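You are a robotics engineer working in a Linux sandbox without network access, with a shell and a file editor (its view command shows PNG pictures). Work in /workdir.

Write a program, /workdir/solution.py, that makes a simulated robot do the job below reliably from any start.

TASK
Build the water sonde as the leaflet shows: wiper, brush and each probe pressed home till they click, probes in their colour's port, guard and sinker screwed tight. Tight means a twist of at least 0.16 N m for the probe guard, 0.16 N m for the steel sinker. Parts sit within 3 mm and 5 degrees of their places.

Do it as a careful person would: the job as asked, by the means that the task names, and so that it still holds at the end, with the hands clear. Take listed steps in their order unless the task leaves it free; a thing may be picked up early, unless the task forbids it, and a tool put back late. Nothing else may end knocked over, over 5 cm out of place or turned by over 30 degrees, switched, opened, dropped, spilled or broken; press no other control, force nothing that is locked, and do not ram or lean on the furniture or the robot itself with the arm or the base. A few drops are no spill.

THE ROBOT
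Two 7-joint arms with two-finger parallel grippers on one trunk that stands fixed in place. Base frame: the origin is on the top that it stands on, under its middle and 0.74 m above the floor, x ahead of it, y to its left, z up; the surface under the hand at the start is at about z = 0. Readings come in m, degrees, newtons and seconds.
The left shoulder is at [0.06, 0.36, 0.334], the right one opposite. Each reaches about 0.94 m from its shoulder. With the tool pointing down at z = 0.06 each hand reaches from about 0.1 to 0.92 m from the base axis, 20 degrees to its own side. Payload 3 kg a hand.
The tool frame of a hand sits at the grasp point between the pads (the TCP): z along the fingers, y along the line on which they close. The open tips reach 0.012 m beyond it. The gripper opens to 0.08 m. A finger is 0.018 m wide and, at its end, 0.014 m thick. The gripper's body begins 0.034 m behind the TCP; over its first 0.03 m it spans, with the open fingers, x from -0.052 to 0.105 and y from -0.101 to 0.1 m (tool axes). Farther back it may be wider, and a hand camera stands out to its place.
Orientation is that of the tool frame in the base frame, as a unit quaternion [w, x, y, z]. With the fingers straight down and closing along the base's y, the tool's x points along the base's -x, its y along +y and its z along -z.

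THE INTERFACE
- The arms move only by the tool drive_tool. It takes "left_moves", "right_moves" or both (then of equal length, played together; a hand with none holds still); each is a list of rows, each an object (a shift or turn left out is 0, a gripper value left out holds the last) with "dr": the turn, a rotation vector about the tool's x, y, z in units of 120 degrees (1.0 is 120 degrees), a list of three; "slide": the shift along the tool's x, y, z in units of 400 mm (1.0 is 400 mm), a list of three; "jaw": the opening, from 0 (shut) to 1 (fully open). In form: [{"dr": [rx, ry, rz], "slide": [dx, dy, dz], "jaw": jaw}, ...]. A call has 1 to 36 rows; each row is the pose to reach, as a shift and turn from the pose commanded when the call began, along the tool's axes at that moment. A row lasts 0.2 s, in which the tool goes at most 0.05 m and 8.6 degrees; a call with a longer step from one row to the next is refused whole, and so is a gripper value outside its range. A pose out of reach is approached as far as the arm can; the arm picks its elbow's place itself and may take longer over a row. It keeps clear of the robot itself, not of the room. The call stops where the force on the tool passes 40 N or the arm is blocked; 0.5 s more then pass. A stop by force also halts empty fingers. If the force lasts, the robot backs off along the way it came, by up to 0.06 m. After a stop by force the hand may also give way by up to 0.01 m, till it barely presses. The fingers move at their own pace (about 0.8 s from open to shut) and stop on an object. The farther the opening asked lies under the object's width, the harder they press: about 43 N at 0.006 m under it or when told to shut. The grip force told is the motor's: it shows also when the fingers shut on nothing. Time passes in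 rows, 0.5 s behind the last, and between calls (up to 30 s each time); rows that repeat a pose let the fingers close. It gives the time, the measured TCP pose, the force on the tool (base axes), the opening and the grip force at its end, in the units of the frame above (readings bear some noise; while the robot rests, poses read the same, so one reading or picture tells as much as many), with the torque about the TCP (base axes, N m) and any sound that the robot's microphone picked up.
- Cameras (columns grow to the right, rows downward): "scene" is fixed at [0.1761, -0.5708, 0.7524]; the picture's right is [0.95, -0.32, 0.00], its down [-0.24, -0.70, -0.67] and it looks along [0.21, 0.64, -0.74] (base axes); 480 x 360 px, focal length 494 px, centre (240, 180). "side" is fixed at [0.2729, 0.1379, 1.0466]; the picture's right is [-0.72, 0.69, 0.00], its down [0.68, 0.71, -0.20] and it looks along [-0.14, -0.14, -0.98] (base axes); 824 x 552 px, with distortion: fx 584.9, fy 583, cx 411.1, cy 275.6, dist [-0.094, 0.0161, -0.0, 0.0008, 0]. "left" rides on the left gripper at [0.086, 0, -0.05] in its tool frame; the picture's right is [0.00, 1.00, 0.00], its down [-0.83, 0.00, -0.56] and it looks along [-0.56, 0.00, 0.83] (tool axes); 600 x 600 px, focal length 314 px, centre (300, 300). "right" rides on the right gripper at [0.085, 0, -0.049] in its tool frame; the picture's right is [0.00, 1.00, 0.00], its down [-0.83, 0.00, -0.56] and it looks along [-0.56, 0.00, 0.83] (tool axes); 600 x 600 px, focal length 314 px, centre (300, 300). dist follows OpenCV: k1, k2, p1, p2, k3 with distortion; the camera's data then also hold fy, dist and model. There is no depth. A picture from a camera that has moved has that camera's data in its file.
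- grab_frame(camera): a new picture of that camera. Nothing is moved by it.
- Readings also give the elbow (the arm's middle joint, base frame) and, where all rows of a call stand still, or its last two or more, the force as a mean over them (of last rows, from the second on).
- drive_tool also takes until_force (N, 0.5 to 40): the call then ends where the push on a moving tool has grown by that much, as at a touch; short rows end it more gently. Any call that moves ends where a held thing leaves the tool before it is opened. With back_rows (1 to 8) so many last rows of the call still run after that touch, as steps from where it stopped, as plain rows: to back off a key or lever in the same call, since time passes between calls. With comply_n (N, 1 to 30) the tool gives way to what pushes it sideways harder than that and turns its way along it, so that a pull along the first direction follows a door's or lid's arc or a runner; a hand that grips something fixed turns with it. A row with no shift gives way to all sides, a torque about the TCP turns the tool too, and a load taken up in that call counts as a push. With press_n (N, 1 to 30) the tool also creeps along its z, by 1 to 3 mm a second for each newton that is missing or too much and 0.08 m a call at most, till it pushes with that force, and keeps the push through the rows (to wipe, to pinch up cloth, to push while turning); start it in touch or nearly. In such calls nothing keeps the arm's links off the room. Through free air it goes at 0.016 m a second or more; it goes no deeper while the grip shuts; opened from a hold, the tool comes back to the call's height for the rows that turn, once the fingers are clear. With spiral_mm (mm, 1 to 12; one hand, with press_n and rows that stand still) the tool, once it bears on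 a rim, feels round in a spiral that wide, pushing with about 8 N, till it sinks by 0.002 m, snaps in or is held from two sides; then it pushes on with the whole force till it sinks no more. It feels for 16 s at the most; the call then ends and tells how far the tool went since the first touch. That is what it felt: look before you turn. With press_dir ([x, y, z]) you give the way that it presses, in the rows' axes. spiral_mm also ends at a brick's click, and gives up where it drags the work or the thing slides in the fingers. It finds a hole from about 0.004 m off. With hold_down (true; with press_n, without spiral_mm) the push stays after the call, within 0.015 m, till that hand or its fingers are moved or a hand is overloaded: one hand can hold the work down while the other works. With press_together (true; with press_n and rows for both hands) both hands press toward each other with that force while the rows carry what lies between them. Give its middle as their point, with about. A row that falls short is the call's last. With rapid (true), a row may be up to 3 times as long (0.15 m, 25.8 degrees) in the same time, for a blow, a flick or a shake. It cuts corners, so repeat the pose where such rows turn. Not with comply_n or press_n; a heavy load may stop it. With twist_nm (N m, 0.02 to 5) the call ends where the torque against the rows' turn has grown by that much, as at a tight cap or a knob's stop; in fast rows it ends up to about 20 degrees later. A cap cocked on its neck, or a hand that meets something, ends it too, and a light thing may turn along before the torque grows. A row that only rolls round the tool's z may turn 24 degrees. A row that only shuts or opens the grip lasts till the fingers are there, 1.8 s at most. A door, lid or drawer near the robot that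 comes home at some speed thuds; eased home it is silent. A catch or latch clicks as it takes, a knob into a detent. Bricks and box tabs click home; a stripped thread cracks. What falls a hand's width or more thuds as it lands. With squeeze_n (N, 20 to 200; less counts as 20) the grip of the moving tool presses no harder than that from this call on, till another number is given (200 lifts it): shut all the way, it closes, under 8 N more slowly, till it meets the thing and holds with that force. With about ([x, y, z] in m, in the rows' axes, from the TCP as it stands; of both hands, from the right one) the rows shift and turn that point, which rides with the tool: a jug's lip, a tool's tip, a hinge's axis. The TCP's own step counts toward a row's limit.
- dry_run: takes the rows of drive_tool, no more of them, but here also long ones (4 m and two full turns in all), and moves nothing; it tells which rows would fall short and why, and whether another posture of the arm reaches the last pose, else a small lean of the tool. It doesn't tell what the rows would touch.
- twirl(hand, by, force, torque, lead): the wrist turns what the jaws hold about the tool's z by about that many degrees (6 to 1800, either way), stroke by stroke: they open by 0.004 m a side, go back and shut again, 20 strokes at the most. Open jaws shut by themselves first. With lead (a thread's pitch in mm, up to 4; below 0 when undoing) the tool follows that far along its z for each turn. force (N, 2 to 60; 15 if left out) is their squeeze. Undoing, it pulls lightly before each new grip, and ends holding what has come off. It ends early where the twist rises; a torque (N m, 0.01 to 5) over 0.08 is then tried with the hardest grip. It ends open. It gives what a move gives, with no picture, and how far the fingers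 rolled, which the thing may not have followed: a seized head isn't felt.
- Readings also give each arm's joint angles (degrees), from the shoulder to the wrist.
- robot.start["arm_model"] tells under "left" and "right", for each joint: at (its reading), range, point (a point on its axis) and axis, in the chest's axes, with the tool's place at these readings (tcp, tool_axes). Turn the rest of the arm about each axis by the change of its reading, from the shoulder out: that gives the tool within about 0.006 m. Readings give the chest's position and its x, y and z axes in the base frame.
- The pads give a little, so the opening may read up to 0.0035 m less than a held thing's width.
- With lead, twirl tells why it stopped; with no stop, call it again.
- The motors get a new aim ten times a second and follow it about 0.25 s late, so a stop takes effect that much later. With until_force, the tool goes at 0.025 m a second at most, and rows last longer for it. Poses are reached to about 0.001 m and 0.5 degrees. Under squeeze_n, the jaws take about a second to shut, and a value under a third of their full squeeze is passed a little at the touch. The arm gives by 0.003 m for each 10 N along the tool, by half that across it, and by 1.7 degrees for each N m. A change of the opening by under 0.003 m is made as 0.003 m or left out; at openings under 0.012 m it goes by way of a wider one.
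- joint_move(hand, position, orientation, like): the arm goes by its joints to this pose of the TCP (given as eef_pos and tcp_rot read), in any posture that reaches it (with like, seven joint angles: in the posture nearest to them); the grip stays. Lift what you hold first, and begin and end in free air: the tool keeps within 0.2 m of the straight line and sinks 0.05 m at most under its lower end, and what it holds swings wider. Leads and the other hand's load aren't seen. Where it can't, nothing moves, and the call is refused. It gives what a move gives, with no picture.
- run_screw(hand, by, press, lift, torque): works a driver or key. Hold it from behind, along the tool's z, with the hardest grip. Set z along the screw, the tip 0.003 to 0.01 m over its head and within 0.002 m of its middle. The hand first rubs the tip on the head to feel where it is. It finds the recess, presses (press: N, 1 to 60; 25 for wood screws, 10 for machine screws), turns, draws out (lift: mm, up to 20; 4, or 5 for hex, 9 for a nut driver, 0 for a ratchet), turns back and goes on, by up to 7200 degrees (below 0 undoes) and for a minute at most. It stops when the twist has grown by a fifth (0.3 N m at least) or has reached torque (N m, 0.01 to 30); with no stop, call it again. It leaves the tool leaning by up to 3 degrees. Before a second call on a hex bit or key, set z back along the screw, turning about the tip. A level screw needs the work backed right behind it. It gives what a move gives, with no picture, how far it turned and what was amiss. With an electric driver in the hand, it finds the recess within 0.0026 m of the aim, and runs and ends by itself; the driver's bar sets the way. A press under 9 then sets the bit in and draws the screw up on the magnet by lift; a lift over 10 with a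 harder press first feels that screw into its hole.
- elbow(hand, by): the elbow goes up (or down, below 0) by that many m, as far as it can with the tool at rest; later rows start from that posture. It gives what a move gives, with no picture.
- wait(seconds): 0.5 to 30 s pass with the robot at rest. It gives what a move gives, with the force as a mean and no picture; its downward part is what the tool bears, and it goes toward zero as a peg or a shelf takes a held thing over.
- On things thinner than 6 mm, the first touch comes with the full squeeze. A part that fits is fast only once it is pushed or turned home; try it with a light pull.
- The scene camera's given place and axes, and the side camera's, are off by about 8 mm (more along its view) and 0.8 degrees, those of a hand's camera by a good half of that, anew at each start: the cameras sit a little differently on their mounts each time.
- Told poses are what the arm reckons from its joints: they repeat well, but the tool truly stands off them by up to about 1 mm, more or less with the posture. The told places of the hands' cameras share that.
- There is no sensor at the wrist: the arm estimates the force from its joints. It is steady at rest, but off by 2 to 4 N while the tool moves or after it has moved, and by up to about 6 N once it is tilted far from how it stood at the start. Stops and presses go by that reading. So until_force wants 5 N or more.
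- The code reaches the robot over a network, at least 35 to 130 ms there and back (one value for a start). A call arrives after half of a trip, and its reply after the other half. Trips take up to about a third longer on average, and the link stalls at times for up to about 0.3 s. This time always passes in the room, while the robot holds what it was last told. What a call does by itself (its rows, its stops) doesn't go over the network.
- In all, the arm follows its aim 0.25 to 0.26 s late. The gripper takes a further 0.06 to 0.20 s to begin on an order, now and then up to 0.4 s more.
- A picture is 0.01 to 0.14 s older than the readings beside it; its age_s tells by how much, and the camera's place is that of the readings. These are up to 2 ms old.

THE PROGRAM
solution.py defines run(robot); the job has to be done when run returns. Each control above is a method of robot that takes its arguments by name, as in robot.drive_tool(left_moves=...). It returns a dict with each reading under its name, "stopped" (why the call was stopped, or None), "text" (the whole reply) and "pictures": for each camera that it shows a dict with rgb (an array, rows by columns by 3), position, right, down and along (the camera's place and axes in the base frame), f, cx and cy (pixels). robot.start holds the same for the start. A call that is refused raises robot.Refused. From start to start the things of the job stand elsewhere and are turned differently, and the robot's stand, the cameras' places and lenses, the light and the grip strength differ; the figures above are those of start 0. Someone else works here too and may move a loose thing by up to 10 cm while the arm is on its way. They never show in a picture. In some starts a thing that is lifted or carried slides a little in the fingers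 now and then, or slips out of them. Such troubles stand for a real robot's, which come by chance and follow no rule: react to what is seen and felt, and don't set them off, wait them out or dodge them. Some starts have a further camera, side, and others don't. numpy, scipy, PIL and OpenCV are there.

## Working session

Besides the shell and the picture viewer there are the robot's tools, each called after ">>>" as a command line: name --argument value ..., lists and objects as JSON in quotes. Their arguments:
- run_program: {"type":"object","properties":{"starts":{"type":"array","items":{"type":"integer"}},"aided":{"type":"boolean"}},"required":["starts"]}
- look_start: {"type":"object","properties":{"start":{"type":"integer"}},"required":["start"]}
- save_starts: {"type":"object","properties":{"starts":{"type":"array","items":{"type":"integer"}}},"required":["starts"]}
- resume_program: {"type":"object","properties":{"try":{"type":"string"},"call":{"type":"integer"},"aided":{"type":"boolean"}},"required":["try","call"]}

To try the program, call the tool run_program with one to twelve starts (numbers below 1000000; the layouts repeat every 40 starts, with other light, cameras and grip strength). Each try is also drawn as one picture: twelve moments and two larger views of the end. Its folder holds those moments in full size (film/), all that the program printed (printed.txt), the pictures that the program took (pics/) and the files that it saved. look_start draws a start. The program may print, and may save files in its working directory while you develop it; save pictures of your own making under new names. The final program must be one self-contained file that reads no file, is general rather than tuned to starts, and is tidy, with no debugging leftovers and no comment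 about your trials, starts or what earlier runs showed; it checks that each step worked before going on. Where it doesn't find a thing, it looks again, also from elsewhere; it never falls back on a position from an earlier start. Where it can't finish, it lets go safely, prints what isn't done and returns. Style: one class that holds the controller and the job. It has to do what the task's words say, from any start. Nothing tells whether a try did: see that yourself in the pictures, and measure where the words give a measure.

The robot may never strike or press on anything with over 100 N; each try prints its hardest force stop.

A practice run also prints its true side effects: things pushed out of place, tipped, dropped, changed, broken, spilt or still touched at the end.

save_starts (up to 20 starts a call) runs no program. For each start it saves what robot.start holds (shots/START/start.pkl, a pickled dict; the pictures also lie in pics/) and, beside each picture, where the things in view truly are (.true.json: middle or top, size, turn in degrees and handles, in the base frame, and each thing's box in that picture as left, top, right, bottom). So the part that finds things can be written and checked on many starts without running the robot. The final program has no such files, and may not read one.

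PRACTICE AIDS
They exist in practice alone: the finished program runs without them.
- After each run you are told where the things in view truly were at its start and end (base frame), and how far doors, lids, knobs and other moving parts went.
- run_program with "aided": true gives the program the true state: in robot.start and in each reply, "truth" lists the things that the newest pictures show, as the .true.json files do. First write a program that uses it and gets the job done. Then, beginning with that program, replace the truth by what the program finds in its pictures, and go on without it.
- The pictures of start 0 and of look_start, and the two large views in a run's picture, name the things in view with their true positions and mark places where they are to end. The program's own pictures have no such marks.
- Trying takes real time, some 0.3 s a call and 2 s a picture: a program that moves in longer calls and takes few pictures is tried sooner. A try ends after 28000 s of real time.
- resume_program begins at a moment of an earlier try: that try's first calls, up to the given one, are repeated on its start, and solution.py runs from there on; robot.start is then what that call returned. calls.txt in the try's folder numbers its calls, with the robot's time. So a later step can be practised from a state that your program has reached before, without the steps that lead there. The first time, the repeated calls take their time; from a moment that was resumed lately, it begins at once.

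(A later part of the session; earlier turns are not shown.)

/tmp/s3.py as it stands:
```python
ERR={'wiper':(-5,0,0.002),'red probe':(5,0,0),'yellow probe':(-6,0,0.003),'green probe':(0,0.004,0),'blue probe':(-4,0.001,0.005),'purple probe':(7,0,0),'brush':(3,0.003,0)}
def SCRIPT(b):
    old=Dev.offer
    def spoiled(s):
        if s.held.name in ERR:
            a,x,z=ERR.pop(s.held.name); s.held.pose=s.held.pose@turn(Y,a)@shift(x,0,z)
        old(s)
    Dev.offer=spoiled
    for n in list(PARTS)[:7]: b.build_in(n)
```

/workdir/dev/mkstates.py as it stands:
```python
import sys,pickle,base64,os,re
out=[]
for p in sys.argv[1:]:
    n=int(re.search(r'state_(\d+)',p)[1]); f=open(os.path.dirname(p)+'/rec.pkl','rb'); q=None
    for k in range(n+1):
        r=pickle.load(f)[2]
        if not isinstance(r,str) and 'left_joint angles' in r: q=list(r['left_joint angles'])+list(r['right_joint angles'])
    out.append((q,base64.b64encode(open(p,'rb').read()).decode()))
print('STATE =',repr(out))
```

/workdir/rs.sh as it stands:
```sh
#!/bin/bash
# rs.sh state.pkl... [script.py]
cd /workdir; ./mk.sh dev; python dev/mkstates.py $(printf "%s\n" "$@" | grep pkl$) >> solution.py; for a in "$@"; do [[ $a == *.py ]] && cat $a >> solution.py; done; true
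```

```bash
cd /workdir; sed -n 1,330p src/job.py
```

```text
    # ---------------------------------------------------------------- finding the things

    def look_from(self, tool):
        self.travel(tool, FULL_OPENING)
        return self.look()

    def look_over(self, point, aside, height=0.33):
        """A picture of a place from a little to its side, with a calibrated hand that gets there easily."""
        span = {hand: norm(point[:2] - SHOULDERS[hand][:2]) for hand in self.seats}
        self.use(min(span, key=lambda hand: abs(span[hand] - 0.4) - 0.25 * (hand == self.hand)))
        way = point[:2] - SHOULDERS[self.hand][:2]
        yaw = bearing(way)
        spot = place(shift(*SHOULDERS[self.hand][:2]) @ turn(Z, yaw), (np.clip(norm(way), 0.33, 0.62), aside, height))
        spot[X] = max(spot[X], 0.22)
        ahead = (point - spot)[:2] @ way / norm(way)
        return self.look_from(pointing(spot, yaw, np.clip(bearing((height, ahead)), -20, 20) - 10))

    def look_closely(self, name, point):
        """Pictures of a place from up to three sides, from near by and where little is in the way."""
        options, views, size = [], [], MODELS[name].pieces[-1].top
        distances = np.array([0.12, 0.19, 0.26]) + size
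        for hand, yaw, distance in itertools.product(self.seats, range(0, 360, 20), distances):
            tool = pointing(point, yaw) @ shift(*-place(self.mounts[hand], (0, 0, distance)))
            blocked = self.distance(np.linspace(point, place(tool, self.mounts[hand][:3, 3]), 20)[1:], (name,)) < 0.005
            cost = self.effort(hand, tool, FULL_OPENING, None) + 15 * distance + 4 * blocked.any()
            options.append(Record(cost=cost, hand=hand, yaw=yaw, tool=tool))
        while len(views) < 3 and options:
            best = min(options, key=lambda option: option.cost + 2 * (option.hand != self.hand))
            if best.cost > WORST:
                break
            options = [option for option in options if abs(wrap(option.yaw - best.yaw)) > 70]
            with suppress(RuntimeError):
                self.use(best.hand)
                views.append(self.look_from(best.tool))
        return views

    def find_rings(self, views):
        """The five port rings by colour, from the view that shows them best; None if none shows them."""
        step, best = 0.0015, (0.3, None, None)
        radii = step * np.hypot(*np.mgrid[-22:23, -22:23])
        circle = np.uint8(np.abs(radii - PORT_CIRCLE) < 0.003)
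        zones = [(radii > inner) & (radii < outer) for inner, outer in ((0.005, 0.008), (-1, 0.003), (0.01, 0.013))]
        ring = sum(weight * zone / zone.sum() for weight, zone in zip((0.5, -0.2, -0.3), zones))
        for view in views:
            points = self.grid(view.tool[:3, 3], 0.34, step, HEAD)
            pixels = self.project(view, points)
            layers = [cv2.filter2D(self.sample(self.cue(view, colour), pixels), -1, ring) for colour in COLOURS]
            evidence = np.min([cv2.dilate(layer, circle) for layer in layers], axis=0)
            if evidence.max() > best[0]:
                best = evidence.max(), view, points[evidence > 0.9 * evidence.max()][0]
        _, view, centre = best
        found = {colour: self.find(f"{colour} ring", [view], centre, 0.045) for colour in COLOURS} if view else {}
        if found and all(rating > 0.15 for rating, _ in found.values()):
            return {colour: pose[:3, 3] for colour, (_, pose) in found.items()}
        return None

    def calibrate(self, rings):
        """Looks at the rings from all round, then solves for the camera's mount and the sonde's pose."""
        hand, centre = self.hand, np.mean(list(rings.values()), axis=0)
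        angles = {colour: bearing(centre - ring) for colour, ring in rings.items()}
        yaw = np.degrees(np.angle(np.exp(5j * np.radians(list(angles.values()))).sum())) / 5
        ports = {colour: turn(Z, 72 * round((angle - yaw) / 72)) @ shift(-PORT_CIRCLE)
                 for colour, angle in angles.items()}
        values, sightings = np.r_[np.zeros(6), centre[:2], np.radians(yaw)], []

        def adopt(values):
            self.corrections[hand] = motion(values[:6])
            self.things["sonde"] = motion([*values[6:8], 0, 0, 0, values[8]])
            return {colour: place(self.things["sonde"] @ port, (0, 0, HEAD)) for colour, port in ports.items()}

        def errors(values):
            rings = adopt(values)
            misses = [self.project(view, rings[colour]) - pixel for view, colour, pixel in sightings]
            return np.r_[np.ravel(misses), values[:3] / 0.012, values[3:6] / 0.025]

        for count, (roll, height, aside) in enumerate(2 * CALIBRATION, 1):
            rings, heading = adopt(values), bearing(centre - SHOULDERS[hand]) - roll * MIRROR[hand][6]
            view = self.look_from(pointing((*values[6:8], height), heading) @ shift(aside, aside))
            for colour, ring in rings.items():
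                rating, pose = self.find(f"{colour} ring", [view], ring, 0.05)
                if rating > 0.5:
                    sightings.append((view, colour, self.project(view, pose[:3, 3])))
            values = least_squares(errors, values, x_scale=0.001, loss="soft_l1").x
            if count >= len(CALIBRATION) and len(sightings) >= 20 and np.median(np.abs(errors(values))) < 1.5:
                self.seats[hand], self.ports = self.things["sonde"], ports
                return

    def find_leaflet(self, views):
        """Notes the leaflet's easel, which the arms must keep away from."""
        poses = [shift(x, y) @ self.things["sonde"] @ MODELS["leaflet"].rests[0]
                 for x in np.arange(0.08, 0.3, 0.04) for y in np.arange(-0.25, 0.26, 0.05)]
        pose = max(poses, key=lambda pose: self.rate("leaflet", pose, views))
        for _ in range(2):
            rating, pose = self.fit("leaflet", pose, views, 0.03)
        if rating > 0.2:
            self.things["leaflet"] = pose
            self.things["easel"] = pose @ inv(MODELS["leaflet"].rests[0]) @ shift(0.195)

    def find_rack(self, views, centre, radius):
        """Finds the probes that stand in the rack by their colours, and the wiper in the remaining cell."""
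        names = [name for name in PARTS if name.endswith("probe") and name not in self.built + self.waiting]
        rating, anchor = self.find(names[-1], views, centre, radius, PARTS[names[-1]].rests[:1])
        if rating < SEEN:
            return
        racks = [shift(*anchor[:2, 3]) @ turn(Z, yaw) @ shift(*-cell[:2])
                 for cell in RACK_CELLS[:3] for yaw in range(0, 360, 3)]
        sleeves = np.array([place(rack, RACK_CELLS) for rack in racks]).reshape(-1, 1, 3)
        sleeves = sleeves + np.linspace((0, 0, 0.03), (0, 0, 0.06), 5)
        evidence = np.stack([sum(self.sample(self.cue(view, PARTS[name].cue), self.project(view, sleeves)).sum(axis=1)
                                 for view in views).reshape(len(racks), -1) for name in names], axis=1)
        best = np.argmax([table[linear_sum_assignment(-table)].sum() for table in evidence])
        rack, cells = racks[best], list(linear_sum_assignment(-evidence[best])[1])
        found = {}
        for name, cell in zip(names, cells):
            rating, pose = self.fit(name, shift(*place(rack, RACK_CELLS[cell])), views, 0.004)
            if rating > 1.5 * SEEN:
                self.note(name, pose)
                found[cell] = complex(*pose[:2, 3])
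        if len(found) > 2:
            seen, ideal = np.array(list(found.values())), RACK_CELLS[list(found)] @ (1, 1j, 0)
            yaw = np.angle(np.vdot(ideal - ideal.mean(), seen - seen.mean()))
            middle = np.mean(seen - ideal * np.exp(1j * yaw))
            self.things["rack"] = motion([middle.real, middle.imag, 0, 0, 0, yaw])
        if len(found) == len(COLOURS) and "wiper" not in self.built:
            pose = shift(*place(self.things["rack"], np.delete(RACK_CELLS, cells, axis=0)[0]))
            if self.rate("wiper", pose, views) > SEEN:
                self.note("wiper", pose)

    def note(self, name, pose):
        self.things[name] = pose
        self.lost.discard(name)

    def recognise(self, name, views, centre, radius, least=SEEN):
        """Notes a part if the views show it within radius of the centre, lying in a way that is expected."""
        if name in RACKED:
            self.find_rack(views, centre, radius + 0.1)
            if name not in self.lost:
                least = self.rate(name, self.things[name], views) + 0.05
        rests = PARTS[name].rests[1:] if name in RACKED else self.rests[name]
        rating, pose = self.find(name, views, centre, radius, rests)
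        if rating > least:
            self.note(name, pose)

    def survey(self):
        """Finds the sonde, calibrates each hand that reaches it, and finds everything round it."""
        views = []
        for hand, ahead in itertools.product(SHOULDERS, (0.27, 0.36)):
            if hand not in self.seats and (ahead == 0.27 or not self.seats and hand == "right"):
                self.use(hand)
                own = [self.look_from(pointing((ahead, y, 0.43), 0, -10)) for y in SURVEY[hand]]
                rings = self.find_rings(own)
                if rings and max(norm(ring - SHOULDERS[hand]) for ring in rings.values()) < 0.75:
                    self.calibrate(rings)
                    views += own if hand in self.seats else []
        if not self.seats:
            raise RuntimeError("the sonde is not found")
        self.things["sonde"] = np.array([*self.seats.values()][-1])
        centre = self.things["sonde"][:3, 3]
        self.lost = set(PARTS)
        self.find_leaflet(views)
        self.find_rack(views, centre, WORKSPACE)
        for name in DELIVERED:
            self.recognise(name, views, centre, WORKSPACE)

    def examine(self, name):
        """Looks from near by at a part that may have fallen, and takes it as lost if that does not bear it out."""
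        views = self.look_closely(name, self.middle(name))
        rating, pose = self.find_fallen(name, views, self.things[name]) if views else (0, None)
        self.lost.add(name)
        if rating > (2.5 if PARTS[name].cue in HUES else 1.5) * SEEN:
            self.note(name, pose)

    def locate(self, name):
        """Looks for a part where it was last, then in ever wider circles."""
        self.lost.add(name)
        sonde = self.things["sonde"][:3, 3]
        last = self.middle(name) if name in self.things else sonde
        places = [last, last] + [sonde + (x, y, 0) for x, y in ((0, -0.2), (0, 0.2), (-0.12, 0), (0.12, -0.3))]
        for count, point in enumerate(places):
            views = [self.look_over(point, aside, 0.43 if count else 0.33) for aside in (-0.09, 0.09)]
            fallen = len(self.rests[name]) > 1
            self.recognise(name, views, point, 0.3 if count else 0.13, SEEN if fallen else 2 * SEEN)
            if name not in self.lost and (fallen or name in RACKED and self.things[name][Z, Z] < 0.9):
                self.examine(name)
            if name not in self.lost:
                self.cage_grips = self.grips_on_cage(views) if name == "guard" else []
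                for other in set(self.things) & set(PARTS) - {name, *self.built, *RACKED}:
                    if norm(self.middle(other) - self.middle(name)) < 0.25:
                        self.recognise(other, views, self.middle(other), 0.12, 2 * SEEN)
                return
            self.rests[name] = PARTS[name].rests
        raise RuntimeError("it is not found")

    # ---------------------------------------------------------------- planning

    def home(self, name, hand):
        """The pose of a part once it is built in, as this hand reckons it."""
        port = self.ports.get(PARTS[name].cue, turn(Z, 90))
        return self.seats[hand] @ port @ shift(z=PARTS[name].home)

    def effort(self, hand, tool, gap, name, swung=()):
        """The cost of having the hand at this pose: its strain, failures there, and its nearness to other things,
        also of points that it swings about. The fingertips may skim what is under them. The lying guard rolls
        at a touch, so it gets a wider berth."""
        points = place(tool, np.vstack([PALM] + self.fingers(gap)))
        if points[:, Z].min() < SKIM / 2:
            return np.inf
        points[points[:, Z] < RACK_TOP + 0.005, Z] += 0.003
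        room = self.distance(points, (name,), KEEP_OUT[hand]).min()
        if name != "guard" and "guard" in self.things and self.things["guard"][Z, Z] < 0.9:
            cage = [(self.things["guard"], PARTS["guard"].pieces)]
            room = min(room, self.distance_to(cage, np.vstack([points, *swung])).min() - 0.005)
        if room < 0.001:
            return np.inf
        failures = sum(who == hand and max(np.divide(apart(tool, pose), (0.03, 40))) < 1 for who, pose in self.failures)
        brushes = sum(self.distance(corners, (name,)).min() < 0.002 for corners in swung)
        return self.posture(hand, tool)[0] + min(0.012 / room, 6) + 3 * failures + 5 * brushes

    def grips_on_cage(self, views):
        """Rough grips on the guard as it lies: on its bars, and on its rim if that faces up."""
        pose = self.things["guard"]
        if pose[Z, Z] > 0.9:
            return []
        return [grip(height, 0.0125, (angle, angle + 180), 3, 0.038 * turn(Z, angle)[:2, X], rough=True)
                for angle in range(self.cage_roll(pose, views), 360, 60)
                for height in (0.04, 0.072)] + RIM_GRIPS * int(pose[Z, Z] < -0.5)

    def lift(self, points):
        """How far the fingers must stay above a grip to skim the top, or the sonde's plate or the rack under them."""
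        lowest = points[:, Z].min() - SKIM
        for level in (RACK_TOP, PLATE):
            below = points * (1, 1, 0) + (0, 0, level)
            if 0 < level - lowest < 0.009 and self.distance(below[points[:, Z] < level + SKIM], PARTS, ()).min() < 0.003:
                return level - lowest
        return np.clip(-lowest, 0, 0.009)

    def grasps(self, name, pose, goal, rough):
        """Ways to take a part from above and turn it to the goal's attitude, cheapest first,
        each with the tool's pose in the part's frame before the fingers shut (approach) and after (pose)."""
        model, found = PARTS[name], []
        may_skew = abs(pose[Z, X if name in RACKED else Z]) > 0.9
        holds = [hold for hold in model.grips + self.cage_grips * (name == "guard")
                 if (rough or not hold.rough) and (may_skew or not hold.skew)]
        for hold, tilt in itertools.product(holds, TILTS):
            fingers, in_cage = np.vstack(self.fingers(hold.opening)), name == "guard" and hold.rough
            outside = PALM if in_cage else np.vstack([PALM, fingers])
            pivot = shift(*place(pose, hold.point))
            swung = pivot @ turn(Z, hold.skew) @ inv(pivot) @ pose
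            for spin in set(np.mod(hold.spins, 360)):
                tool = swung @ shift(*hold.point) @ turn(Z, spin) @ turn(Y, 180 - tilt)
                askew = abs(tool[Z, Y])
                if slant(tool) < 57 and askew < 0.6:
                    tool = shift(z=self.lift(place(tool, fingers))) @ tool
                    approach, local = inv(pose) @ tool, inv(swung if abs(hold.skew) < 90 else pose) @ tool
                    final = slant(self.rolled(name, goal, local) @ local)
                    room = self.distance_to([(UPRIGHT, model.pieces)], place(approach, outside)).min()
                    if final < 100 and room > 0.001:
                        found.append(Record(approach=approach, pose=local, tilt=tilt, grip=hold,
                                            cost=hold.cost + final / 12 + 5 * askew))
        return sorted(found, key=lambda grasp: grasp.cost)

    @staticmethod
    def rolled(name, pose, grasp):
        """A part's pose rolled about its axis, as its symmetry allows, so that the tool points down the most."""
        poses = pose @ turn(Z, np.arange(0, 360, PARTS[name].symmetry or 5))
        return poses[(poses @ grasp)[:, Z, Z].argmin()]

    def best_goal(self, name, hand, grasp, goals):
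        """The easiest of some (cost, pose) goals for this grasp, turned as the part's symmetry allows. Where the hand
        would be too low, a part that is only set down may be let go a little early."""
        model, options, fingers = PARTS[name], [], np.vstack(self.fingers(grasp.grip.width + 0.008))
        for cost, goal in goals:
            spins = range(0, 360, 30 if len(goals) > 1 else model.symmetry or 9)
            poses = goal @ turn(Z, np.array(spins)) if goal[Z, Z] > 0.9 else [self.rolled(name, goal, grasp.pose)]
            for tool in np.array(poses) @ grasp.pose:
                if place(tool, np.vstack([PALM, fingers]))[:, Z].min() < SKIM:
                    tool = min(tool @ turn(Y, 12), tool @ turn(Y, -12), key=slant)
                    tool = shift(z=np.clip(SKIM - place(tool, np.vstack([PALM, fingers]))[:, Z].min(), 0, 0.01)) @ tool
                effort = self.effort(hand, tool, grasp.grip.width + 0.006, name)
                options.append((cost + effort, tool @ inv(grasp.pose)))
        return min(options, key=first)

    def plan(self, name, goals=None):
        """The easiest hand and grasp to take a part to one of the goals, or else home; None if all are bad."""
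        pose, best, goal_costs = self.things[name], Record(cost=WORST + self.setbacks, grasp=None), {}
        if not goals and pose[Z, Z] < 0.9 and name not in RACKED:
            return None
        corners = corners_of(PARTS[name].pieces)
        grasps = self.grasps(name, pose, goals[0][1] if goals else UPRIGHT, rough=bool(goals))
        for grasp, hand in itertools.product(grasps, self.seats):
            if not goals and name == "guard" and grasp.tilt:
                continue
            cost, kind = grasp.cost + 0.7 * (hand != self.hand), (hand, id(grasp.grip), grasp.tilt)
            if cost + goal_costs.get(kind, 0) < best.cost:
                swung = [place(pose @ grasp.approach @ inv(grasp.pose), corners)] if grasp.grip.skew else []
                cost += self.effort(hand, pose @ grasp.approach, grasp.grip.opening, name, swung)
                if cost < best.cost and kind not in goal_costs:
                    goal_costs[kind] = self.best_goal(name, hand, grasp, goals or [(0, self.home(name, hand))])[0]
                if cost + goal_costs.get(kind, 0) < best.cost:
                    best = Record(cost=cost + goal_costs[kind], hand=hand, grasp=grasp, goals=goals)
        return best if best.grasp else None

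    def free_spots(self, name, hemmed):
        """Bare places on the top near the sonde that a hand reaches well, away from the rack and any hemmed-in part."""
        sonde = self.things["sonde"][:3, 3]
        points = self.grid(sonde, 0.26, 0.02, 0.02)
        room = self.distance(points.reshape(-1, 3), (name,)).reshape(points.shape[:2])
        span = np.min([np.abs(norm(points[..., :2] - SHOULDERS[hand][:2], axis=2) - 0.44)
                       for hand in self.seats], axis=0)
        rack = self.things.get("rack", shift(y=1))[:3, 3] - sonde
        usable = (room > 0.065) & ((points - sonde) @ rack < 0.5 * rack @ rack) & (points[..., X] > 0.18)
        if hemmed:
            usable &= norm(points - self.middle(hemmed), axis=2) > 0.2
        merit = np.float32(usable * (1 + np.minimum(room, 0.15) - np.maximum(span, 0.1) - span / 10))
        return [shift(*spot[:2]) for spot in self.peaks(merit, points, 1, 4)]

    def plan_aside(self, name, hemmed=None):
        """A plan to stand a part on a free spot or, failing that, to lay it where it is then easy to take."""
        spots, (upright, side, *_) = self.free_spots(name, hemmed), PARTS[name].rests
        plan = spots and name not in RACKED and self.plan(name, [(0, spot @ upright) for spot in spots])
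        if plan and plan.cost < EASY + 3:
            return plan
        grasps = self.grasps(name, side, upright, rough=name == "brush")[:16]
        goals = [(min(grasp.cost + self.effort(hand, pose @ grasp.approach, grasp.grip.opening, name)
                      for grasp in grasps for hand in self.seats), pose)
                 for pose in (spot @ turn(Z, yaw) @ side for spot in spots for yaw in range(0, 360, 45))]
        goals = [(cost - min(map(first, goals)), pose) for cost, pose in goals if cost < WORST]
        laid = goals and self.plan(name, goals)
        return laid if laid and not (plan and plan.cost < laid.cost + 4) else plan
```

```bash
cd /workdir; sed -n 331,660p src/job.py; cat dev/harness.py
```

```text
    # ---------------------------------------------------------------- handling the parts

    def pick(self, name, plan):
        """Looks at the part from above, takes it and lifts it. Until that has worked, the grasp counts as failed.
        From the first touch until it is set down, the part may come to lie in any way."""
        grasp, pose, hover = plan.grasp, self.things[name], HOVER * (3 if name == "guard" else 1)
        self.use(plan.hand)
        self.failures.append((self.hand, pose @ grasp.approach))
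        self.lost.add(name)
        for _ in range(3):
            self.travel(shift(z=hover) @ pose @ grasp.approach, grasp.grip.opening, hover)
            rating, seen = self.fit(name, pose, [self.look()], 0.005)
            error, pose = apart(pose @ grasp.approach, seen @ grasp.approach)[0], seen
            if rating < SEEN or error > 0.015:
                if len(self.failures) > 1:
                    self.rests[name] = PARTS[name].rests
                raise RuntimeError("it is not where it was")
            if error < 0.003:
                break
        self.things[name], self.rests[name] = pose, PARTS[name].rests
        if hover > HOVER:
            self.follow([shift(z=HOVER) @ pose @ grasp.approach])
        met = any(self.reach(shift(z=height) @ pose @ grasp.approach, 8) for height in (0.03, 0))
        if met and apart(self.tool(), pose @ grasp.approach)[0] > 0.004:
            raise RuntimeError("the hand met something on its way down")
        self.set_jaws(0)
        if not self.holds(grasp.grip):
            raise RuntimeError("the fingers missed it")
        self.failures.pop()
        offset = inv(self.tool()) @ self.things.pop(name) @ grasp.approach @ inv(grasp.pose)
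        offset = shift(y=-place(offset, grasp.grip.point)[Y]) @ offset
        self.held = Record(name=name, pose=inv(offset), grip=grasp.grip, origin=pose, goals=plan.goals)
        self.follow([shift(z=0.02) @ self.tool()], [shift(z=HOVER) @ self.tool()])

    def load(self):
        """The pose of the held part."""
        return self.tool() @ inv(self.held.pose)

    def let_go(self):
        """Opens the fingers a little round the held part and notes where it is."""
        self.note(self.held.name, self.load())
        width, self.held = self.held.grip.width, None
        self.set_jaws(width + 0.008)

    def check_hold(self):
        """Looks at the held part, and takes note if it has clearly slid in the fingers."""
        name, tool, views = self.held.name, self.tool(), [self.look()]
        freedoms = [1, 2, 5] if PARTS[name].symmetry else [1, 2]
        rating, pose = self.fit(name, self.load(), views, 0.003, tool, freedoms, 1000)
        if rating > max(SEEN, self.rate(name, self.load(), views) + 0.05):
            self.held.pose = inv(pose) @ tool

    def put_down(self):
        """Sets the held part down at one of its goals, or else where it was taken, and draws the hand off it.
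        Each spot is tried once."""
        name, goals = self.held.name, self.held.goals or []
        cost, goal = self.best_goal(name, self.hand, self.held, [*goals, (WORST, self.held.origin)])
        if not np.isfinite(cost):
            raise RuntimeError("there is no place to put it down")
        spot = self.middle(name, goal)
        self.held.goals = [other for other in goals if norm(self.middle(name, other[1]) - spot) > 0.03]
        self.travel(shift(z=HOVER) @ goal @ self.held.pose, depth=HOVER)
        for _ in range(3):
            if self.load()[Z, 3] > goal[Z, 3] + 0.006:
                self.lower(self.tool()[Z, 3], 6)
        self.press(2, 3)
        self.let_go()
        self.lost.add(name)
        self.rests[name] = [min(PARTS[name].rests, key=lambda rest: abs(rest[Z, Z] - goal[Z, Z]))]
        back = self.tool() @ shift(z=-0.045)
        self.follow([back], [shift(z=HOVER) @ back])

    def make_room(self, name):
        """Moves the nearest loose part away from one that no hand gets at."""
        self.lost.add(name)
        spans = {other: norm(self.middle(other) - self.middle(name)) for other in DELIVERED
                 if other in self.things and other not in (name, *self.built)}
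        for other in sorted(spans, key=spans.get):
            if spans[other] < 0.19:
                self.locate(other)
                plan = self.plan_aside(other, name)
                if plan:
                    self.pick(other, plan)
                    return self.put_down()
        raise RuntimeError("there is no way to take it")

    def fetch(self, name):
        """Takes a part so that it can be built in, first standing it up or moving it to a better place."""
        for moves in range(6):
            for other in DELIVERED:
                if other in self.lost and other != name:
                    with suppress(RuntimeError):
                        self.locate(other)
            if name in self.lost or name not in RACKED:
                self.locate(name)
            plan = self.plan(name)
            in_rack = name in RACKED and self.things[name][Z, Z] > 0.9
            aside = None if plan and (in_rack or plan.cost < EASY + 4 * moves) else self.plan_aside(name)
            if plan and not (aside and aside.cost + 3 < plan.cost):
                return self.pick(name, plan)
            if aside:
                self.pick(name, aside)
                self.put_down()
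            else:
                self.make_room(name)
        raise RuntimeError("it does not come to lie well")

    def height_over_home(self):
        return self.load()[Z, 3] - PARTS[self.held.name].home

    def offer(self):
        """Carries the held part over its seat and lowers it until it touches."""
        name = self.held.name
        cost, goal = self.best_goal(name, self.hand, self.held, [(0, self.home(name, self.hand))])
        if cost > WORST + self.setbacks:
            raise RuntimeError("its seat cannot be reached with this grasp")
        top = max([HEAD] + [PARTS[other].home + PARTS[other].pieces[-1].top for other in self.built]) - goal[Z, 3]
        self.travel(shift(z=top + 0.025) @ goal @ self.held.pose, depth=top + 0.025)
        if name not in RACKED:
            self.check_hold()
        self.clicked = False
        if self.held.origin[Z, Z] < 0.9:
            self.refused.append(self.held.origin[:3, Z])
        for height in sorted({top + 0.008, PARTS[name].entry + 0.008, -0.004}, reverse=True):
            if self.height_over_home() > height + 0.004 and self.reach(shift(z=height) @ goal @ self.held.pose):
                return

    def push_harder(self):
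        """Takes the sideways load off a part that is pressed in its seat, and pushes on in small steps."""
        for _ in range(6):
            force = self.read("force")
            if self.clicked or self.drive([self.change_to(shift(*0.00015 * force[:2], -0.001) @ self.tool())]):
                return

    def sinks_in(self):
        """Whether the offered part is in its seat, or goes in under a light push."""
        rim = PARTS[self.held.name].entry - 0.003
        if self.height_over_home() > rim:
            self.press(12, 4)
        return self.height_over_home() < rim or self.clicked

    def check_rod(self):
        """Looks how a held rod has slid or turned between the pads; its height must be known."""
        name, view, pose = self.held.name, self.look(), self.load()
        upright = shift(*pose[:3, 3]) @ turn(Z, bearing(view.tool[:2, Y]) - 90)
        (low, low_shift), (high, high_shift) = self.rod_ends(name, view, upright)
        if low_shift is not None:
            if high_shift is None:
                high, high_shift = self.held.grip.point[Z], 0
            lean = turn(Y, bearing((high - low, high_shift - low_shift)))
            self.held.pose = inv(upright @ shift(low_shift, 0, low) @ lean @ shift(z=-low)) @ view.tool

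    def feel_for_seat(self):
        """Finds how a part that stands on a rim sits in the fingers, then taps round until it sinks in."""
        name, entry = self.held.name, PARTS[self.held.name].entry
        aim = shift(z=entry - self.height_over_home()) @ self.load()
        self.held.pose = inv(aim) @ self.tool()
        if name in RACKED:
            self.rise(self.tool()[Z, 3] + 0.08)
            self.check_rod()
        foot = self.home(name, self.hand)[:3, 3] + (0, 0, entry)
        aim = shift(*foot) @ turn(Z, bearing(self.tool()[:2, Y]) - 90)
        start = shift(*foot) @ turn(Z, bearing(self.load()[:2, X])) @ self.held.pose
        for along, across in TAPS:
            self.rise(start[Z, 3] + 0.008)
            self.follow([aim @ shift(along, across, 0.005) @ inv(aim) @ start])
            self.lower(entry + 0.008)
            if self.sinks_in():
                return
        raise RuntimeError("it did not find its seat")

    def click_home(self):
        """Presses the offered part into its seat until it clicks."""
        if not self.sinks_in():
            self.feel_for_seat()
        self.press(30, 8)
        self.push_harder()
        self.press(2, 6)
        if not self.clicked or self.height_over_home() > 0.008:
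            raise RuntimeError("it did not click home")

    def straighten(self, name, grasp):
        """Takes up the play of the wiper's shaft, so that the brush sits square over the sonde's middle."""
        for _ in range(4):
            rating, seen = self.fit(name, self.things[name], [self.look()], 0.004)
            goal = self.home(name, self.hand)
            goal = min(goal, goal @ turn(Z, 180), key=lambda pose: apart(pose, seen)[1])
            self.things[name] = seen
            if rating < SEEN or max(np.divide(apart(seen, goal), (0.0013, 2))) < 1:
                return
            self.set_jaws(grasp.grip.opening)
            if not any(self.reach(shift(z=height) @ seen @ grasp.pose) for height in (0.02, 0.001)):
                self.set_jaws(0)
                self.reach(shift(z=0.001) @ goal @ grasp.pose)
                self.set_jaws(grasp.grip.opening)
            self.rise(self.tool()[Z, 3] + HOVER)

    def start_thread(self):
        """Feels for the thread until the offered part holds on to it under a light pull."""
        for attempt in range(4):
            if attempt:
                self.lower(self.height_over_home() + 0.002)
                self.press(10, 4, spiral_mm=4)
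            self.press(2, 3)
            if self.lower(-0.006, 8):
                return self.press(2, 4)
        raise RuntimeError("it did not find its thread")

    def take_for_stroke(self, name, turned):
        """Winds the open hand back and grips the part on its thread. Returns the roll that is left."""
        model, hold, (begin, end) = PARTS[name], PARTS[name].grips[0], STROKE[self.hand]
        self.set_jaws(hold.opening)
        self.roll((begin - self.read("joint angles")[6]) * MIRROR[self.hand][6])
        point = place(self.home(name, self.hand), hold.point + (0, 0, model.lead * max(THREAD_TURNS - turned / 360, 0)))
        self.follow([pointing(point, bearing(self.tool()[:2, Y]) - 90)])
        self.set_jaws(0)
        if not self.holds(hold):
            self.lost.add(name)
            raise RuntimeError("it is not on its thread")
        return abs(end - self.read("joint angles")[6])

    def screw_tight(self, name):
        """Turns the part down its thread until it twice resists a twist well above the one asked for."""
        model, hold = PARTS[name], PARTS[name].grips[0]
        point = place(self.home(name, self.hand), hold.point + (0, 0, THREAD_TURNS * model.lead))
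        if self.tool()[Z, Z] > -0.999 or norm(self.tool()[:3, 3] - point) > 0.01:
            self.rise(self.tool()[Z, 3] + HOVER)
            self.travel(pointing(point + (0, 0, HOVER), bearing(point - SHOULDERS[self.hand])), FULL_OPENING, HOVER)
            self.lower(HOVER, 8)
        turned, left, resisted = 0.0, 0.0, False
        while turned < 360 * (THREAD_TURNS + 2):
            if left < 15 or resisted:
                left = self.take_for_stroke(name, turned)
            free = 360 * THREAD_TURNS - 70 - turned
            fast = free > 15 and not resisted
            went, stopped = self.roll(min(left, free) if fast else left, 23 if fast else 4, model.lead, twist_nm=TWIST)
            if stopped and resisted and went < 20:
                return self.set_jaws(hold.opening)
            turned, left, resisted = turned + went, left - went, bool(stopped)
        raise RuntimeError("it does not get tight")

    def recover(self):
        """Frees the hand after a trouble and lifts it clear."""
        if self.held and not self.holds(self.held.grip):
            name = self.held.name
            self.let_go()
            self.lost.add(name)
        elif not self.held and self.read("grasp_force") > 5:
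            self.set_jaws(self.read("finger_gap") + 0.012)
        self.rise(min(self.tool()[Z, 3] + 0.1, HIGH))
        if self.held:
            self.put_down()

    def must_wait(self, name):
        """Whether this is a probe that has fallen. The order of the probes is free, so those that still stand
        in its way go first."""
        if name not in RACKED[1:-1] or RACKED[-1] in self.built or name not in self.lost:
            return False
        self.locate(name)
        return self.things[name][Z, Z] < 0.9

    def build_in(self, name):
        """One step of the leaflet, begun again from where things are if something goes wrong."""
        seated, trouble, self.failures, self.refused = False, None, [], []
        for attempt in range(ATTEMPTS):
            self.setbacks = attempt
            if self.bumps > 2:
                break
            try:
                if trouble:
                    self.recover()
                    if self.must_wait(name):
                        return self.waiting.append(name)
                if not seated or name in self.lost:
                    self.fetch(name)
                    self.offer()
                    self.start_thread() if PARTS[name].lead else self.click_home()
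                    seated = self.held
                    self.let_go()
                if PARTS[name].lead:
                    self.screw_tight(name)
                self.things[name] = shift(z=PARTS[name].home - self.things[name][Z, 3]) @ self.things[name]
                self.rise(self.tool()[Z, 3] + HOVER)
                if PARTS[name].symmetry:
                    self.straighten(name, seated)
                return self.built.append(name)
            except self.troubles as error:
                trouble = f"{name}: {error}"
                print("Trouble with the", trouble)
        raise RuntimeError(trouble)

    def withdraw(self):
        """Sets down what is still held and takes the hand away."""
        try:
            if self.held and self.holds(self.held.grip):
                self.rise(self.tool()[Z, 3] + HOVER)
                self.put_down()
            self.rise(HIGH)
        except self.troubles as error:
            print("Trouble in withdrawing:", error)

    def work(self):
        try:
            self.survey()
            for name in PARTS:
                self.build_in(name)
                while self.waiting and name == RACKED[-1]:
                    self.lost.add(self.waiting[-1])
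                    self.build_in(self.waiting.pop())
            print("The sonde is built.")
        except self.troubles as error:
            print(f"Stopped ({error}). Not built in:", ", ".join(name for name in PARTS if name not in self.built))
        self.withdraw()


def run(robot):
    SondeBuilder(robot).work()


# ======================================================================= development harness
import pickle, time, traceback
np.set_printoptions(precision=4, suppress=True, linewidth=220)
TRUE = {"wiper": "wiper motor", "red probe": "conductivity probe", "yellow probe": "oxygen probe", "green probe": "turbidity probe",
        "blue probe": "acidity probe", "purple probe": "nitrate probe", "brush": "wiper brush", "guard": "probe guard", "sinker": "steel sinker"}
LOG = None
def log(*a):
    if LOG: print(*a, file=LOG, flush=True)
    else: print(*a)

class Recorder:
    def __init__(s, robot):
        s.r, s.start, s.Refused, s.n, s.truth = robot, robot.start, robot.Refused, 0, {}
        s.f = open("rec.pkl", "wb"); s.save("start", {}, robot.start)
    def save(s, name, kw, reply):
        reply = dict(reply)
        for t in reply.get("truth") or []: s.truth[t["name"]] = t
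        reply["pictures"] = {c: dict(p, rgb=cv2.imencode(".png", p["rgb"])[1]) for c, p in (reply.get("pictures") or {}).items() if c in SHOULDERS}
        pickle.dump((name, kw, reply), s.f); s.f.flush()
    def __getattr__(s, name):
        def call(**kw):
            s.n += 1
            try: l = getattr(s.r, name)(**kw)
            except s.Refused as e:
                log(f"  #{s.n} {name} REFUSED {e}"); pickle.dump((name, kw, str(e)), s.f); raise
            s.save(name, kw, l)
            h = kw.get("hand") or ("left" if "left_moves" in kw else "right")
            if name in ("drive_tool", "joint_move", "elbow"):
                known = ("time", "left_", "right_", "chest", "left j", "right j", "stops so", "truth", "head pan")
                extra = [x[:200] for x in l["text"].split("\n") if not x.startswith(known)]
                opt = {k: v for k, v in kw.items() if not k.endswith("moves") and k not in ("press_dir", "hand", "position", "orientation", "like")}
                f = lambda k, d: " ".join(f"{v:.{d}f}" for v in l[h + k])
                log(f"  #{s.n} t{l['time']} {h[0]} {len(kw.get(h + '_moves', ''))or 'JM'} {opt or ''} p[{f('_eef_pos', 4)}] F[{f('_force', 0)}] Tz{l[h + '_wrist_torque'][2]:.2f} g{l[h + '_finger_gap']} q[{f('_joint angles', 0)}]", *extra)
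            elif name == "dry_run" and "short" in l["text"]: log(f"  #{s.n} dry", l["text"][:300])
            return l
        return call

class Dev(SondeBuilder):
    def err(s, name, pose):
        t = s.robot.truth.get(TRUE.get(name))
        if not t or pose is None: return ""
        e = (place(pose, (0, 0, PARTS[name].pieces[-1].top / 2)) - t["centre"]) * 1e3
        return f"err[{e[0]:.1f} {e[1]:.1f} {e[2]:.1f}] yaw {bearing(pose[:2, X] if pose[Z, Z] > .9 else pose[:2, Z]):.1f} true {t['yaw']} tilt {t['tilt']}"
    def look(s):
        v = super().look(); v.n = s.robot.n; return v
    def note(s, name, pose):
        super().note(name, pose); log("note", name, pose[:3, 3], s.err(name, pose))
    def fit(s, name, pose, views, reach, *a):
        r, p = super().fit(name, pose, views, reach, *a)
        if a or reach == 0.005 or reach == 0.004 and len(views) == 1 and name == 'brush': log("held" if a else "hover", name, f"#{views[0].n} r{r:.2f} d", (p - pose)[:3, 3].round(4) * 1e3, s.err(name, p))
        return r, p
    def find(s, name, views, *a):
        r, p = super().find(name, views, *a)
        if "ring" not in name: log("find", name, [v.n for v in views], f"r{r:.2f}", s.err(name, p))
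        return r, p
    def calibrate(s, rings):
        super().calibrate(rings); c = s.corrections[s.hand]; p = s.things["sonde"]
        log("calib", s.hand, c[:3, 3].round(4) * 1e3, spin_of(c).round(2), "sonde", p[:2, 3], round(bearing(p[:2, X]), 2), {k: round(bearing(v[:2, 3])) for k, v in s.ports.items()})
    def plan(s, name, goals=None):
        t = time.time(); p = super().plan(name, goals)
        log("plan", name, len(goals or ""), p and f"{p.hand} tilt {p.grasp.tilt} w {p.grasp.grip.width} skew {p.grasp.grip.skew} cost {p.cost:.1f}", f"{time.time() - t:.1f}s"); return p
    def recover(s):
        log("RECOVER"); super().recover()
    def build_in(s, name):
        if name in s.built: return
        log("=====", name, "after call", s.robot.n); pickle.dump(s.state(), open(f"state_{s.robot.n}.pkl", "wb")); super().build_in(name)
    def state(s):
        return {k: v for k, v in s.__dict__.items() if k not in ("robot", "reply", "troubles")}
    def survey(s):
        if STATE: return
        super().survey()
        if ONLY_SURVEY: print("lost", s.lost); raise RuntimeError("survey only")

ONLY_SURVEY, STATE, SCRIPT, DEBUG = False, None, None, False
def run(robot):
    global LOG
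    LOG = open("log.txt", "w")
    if STATE:
        import base64
        q = np.r_[robot.start["left_joint angles"], robot.start["right_joint angles"]]; state = min(STATE, key=lambda s: norm(q - s[0]))[1]
        b = Dev.__new__(Dev); b.__dict__.update(pickle.loads(base64.b64decode(state)), robot=Recorder(robot), reply=robot.start, troubles=(RuntimeError, robot.Refused))
        b.__dict__.setdefault("failures", []); b.bumps = b.setbacks = 0; b.cage_grips = []; b.refused = []; b.__dict__.setdefault("waiting", []); b.__dict__.setdefault("rests", {n: [m.rests[DELIVERED.get(n, 0)]] for n, m in PARTS.items()})
    else: b = Dev(Recorder(robot))
    try: SCRIPT(b) if SCRIPT else b.work()
    except Exception: print(traceback.format_exc()[-900:])
    print("time", b.reply["time"])
```

```bash
cd /workdir; ./rs.sh runs/038_start211/state_53.pkl /tmp/s3.py; cat dev/lg.sh; cat dev/sl.py | head -40
```

```text
1578 solution.py
#!/bin/bash
# lg.sh run from [to]
sed -n "/===== $2/,/===== ${3:-zzz}/p" /workdir/runs/$1*/log.txt | sed "s/stopped in row/STOP row/; s/(the readings.*//; s/; the commanded.*//; s/(left hand)://; s/(right hand)://; s/the force on the tool changed.*/touch/; s/the torque grew.*/twist/; s/'//g; s/until_force/uf/" | cut -c1-${W:-190}
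from fake import *
# slides and drops of held parts, from the truth
INV={v:k for k,v in TRUE.items()}
for d in sorted(glob.glob(f'/workdir/runs/{sys.argv[1]}*')):
    run=d.split('/')[-1]; rec=records(run); base={}; prev=None; out=[]
    for n,(name,kw,r) in enumerate(rec):
        if isinstance(r,str) or name not in('drive_tool','joint_move','elbow'): continue
        h=kw.get('hand') or ('left' if 'left_moves' in kw else 'right'); b=SondeBuilder.__new__(SondeBuilder); b.reply=r; T=b.tool(h)
        P={INV[t['name']]:t for t in r.get('truth') or [] if t['name'] in INV}
        if r[h+'_grasp_force']>10:
            if not base:
                c=[(norm(np.array(t['centre'])-T[:3,3]),k) for k,t in P.items()]
                if c and min(c)[0]<0.07: k=min(c)[1]; base=dict(k=k,p=place(inv(T),P[k]['centre']),t=r['time'],z=T[2,3])
            elif base['k'] in P and not base.get('gone'):
                p=place(inv(T),P[base['k']]['centre']); dd=p-base['p']; t=P[base['k']]
                if norm(dd)>0.0028:
                    out.append(f"#{n} {base['k']} {name[:1]}{len(kw.get(h+'_moves',''))}{[k for k in kw if k in('press_n','until_force','twist_nm')] or ''} dt{r['time']-base['t']:.1f} z{prev:.2f}>{T[2,3]:.2f} d{(dd*1e3).round().astype(int)} gap{r[h+'_finger_gap']} at{t['centre']} tilt{t['tilt']} {r.get('heard') or ''}"); base['p']=p; base['gone']=norm(dd)>0.03
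        else: base={}
        prev=T[2,3]
    print(run); print('\n'.join('   '+o for o in out))
```

>>> resume_program --try "038_start211" --call 53 --aided true

```text
start 211: the program ran to its end; ended at 549 s after 335 calls; force stops 0; side effects: none; picture: runs/046_start211/film.png
truly, at the start (base frame, m): wiper motor middle [0.335, 0.214, 0.052], turned -114.0 degrees; acidity probe middle [0.401, 0.239, 0.047], turned -114.0 degrees; conductivity probe middle [0.375, 0.305, 0.047], turned -114.0 degrees; oxygen probe middle [0.38, 0.193, 0.047], turned -114.0 degrees; turbidity probe middle [0.355, 0.259, 0.047], turned -114.0 degrees; nitrate probe middle [0.421, 0.285, 0.047], turned -114.0 degrees; wiper brush middle [0.44, 0.07, 0.008], turned -120.0 degrees; probe guard middle [0.216, -0.178, 0.043], turned 156.0 degrees; steel sinker middle [0.483, -0.193, 0.011], turned -15.0 degrees; leaflet middle [0.586, 0.112, 0.133], turned -87.0 degrees; extraction cartridge middle [0.295, 0.441, 0.047], turned -90.0 degrees; bleed knob middle [0.39, 0.46, 0.01], turned -90.0 degrees; extraction cartridge middle [0.295, 0.487, 0.047], turned -90.0 degrees; probe block middle [0.378, 0.249, 0.011], turned -114.0 degrees; vacuum gauge middle [0.4, 0.55, 0.017], turned -90.0 degrees; extraction cartridge middle [0.295, 0.533, 0.047], turned -90.0 degrees
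truly, at the end (base frame, m): wiper motor middle [0.29, 0.0, 0.135], turned -111.0 degrees; acidity probe middle [0.463, 0.192, 0.007], turned 148.0 degrees; conductivity probe middle [0.281, -0.028, 0.13], turned 25.0 degrees; oxygen probe middle [0.313, -0.016, 0.13], turned -35.0 degrees; turbidity probe middle [0.313, 0.017, 0.13], turned -44.0 degrees; nitrate probe middle [0.281, 0.028, 0.13], turned 12.0 degrees; wiper brush middle [0.29, -0.001, 0.176], turned 89.0 degrees; probe guard middle [0.216, -0.178, 0.043], turned 156.0 degrees; steel sinker middle [0.483, -0.193, 0.011], turned -15.0 degrees; leaflet middle [0.586, 0.112, 0.133], turned -87.0 degrees; probe block middle [0.378, 0.249, 0.011], turned -114.0 degrees
Trouble with the blue probe: it did not find its seat
time 548.2
```

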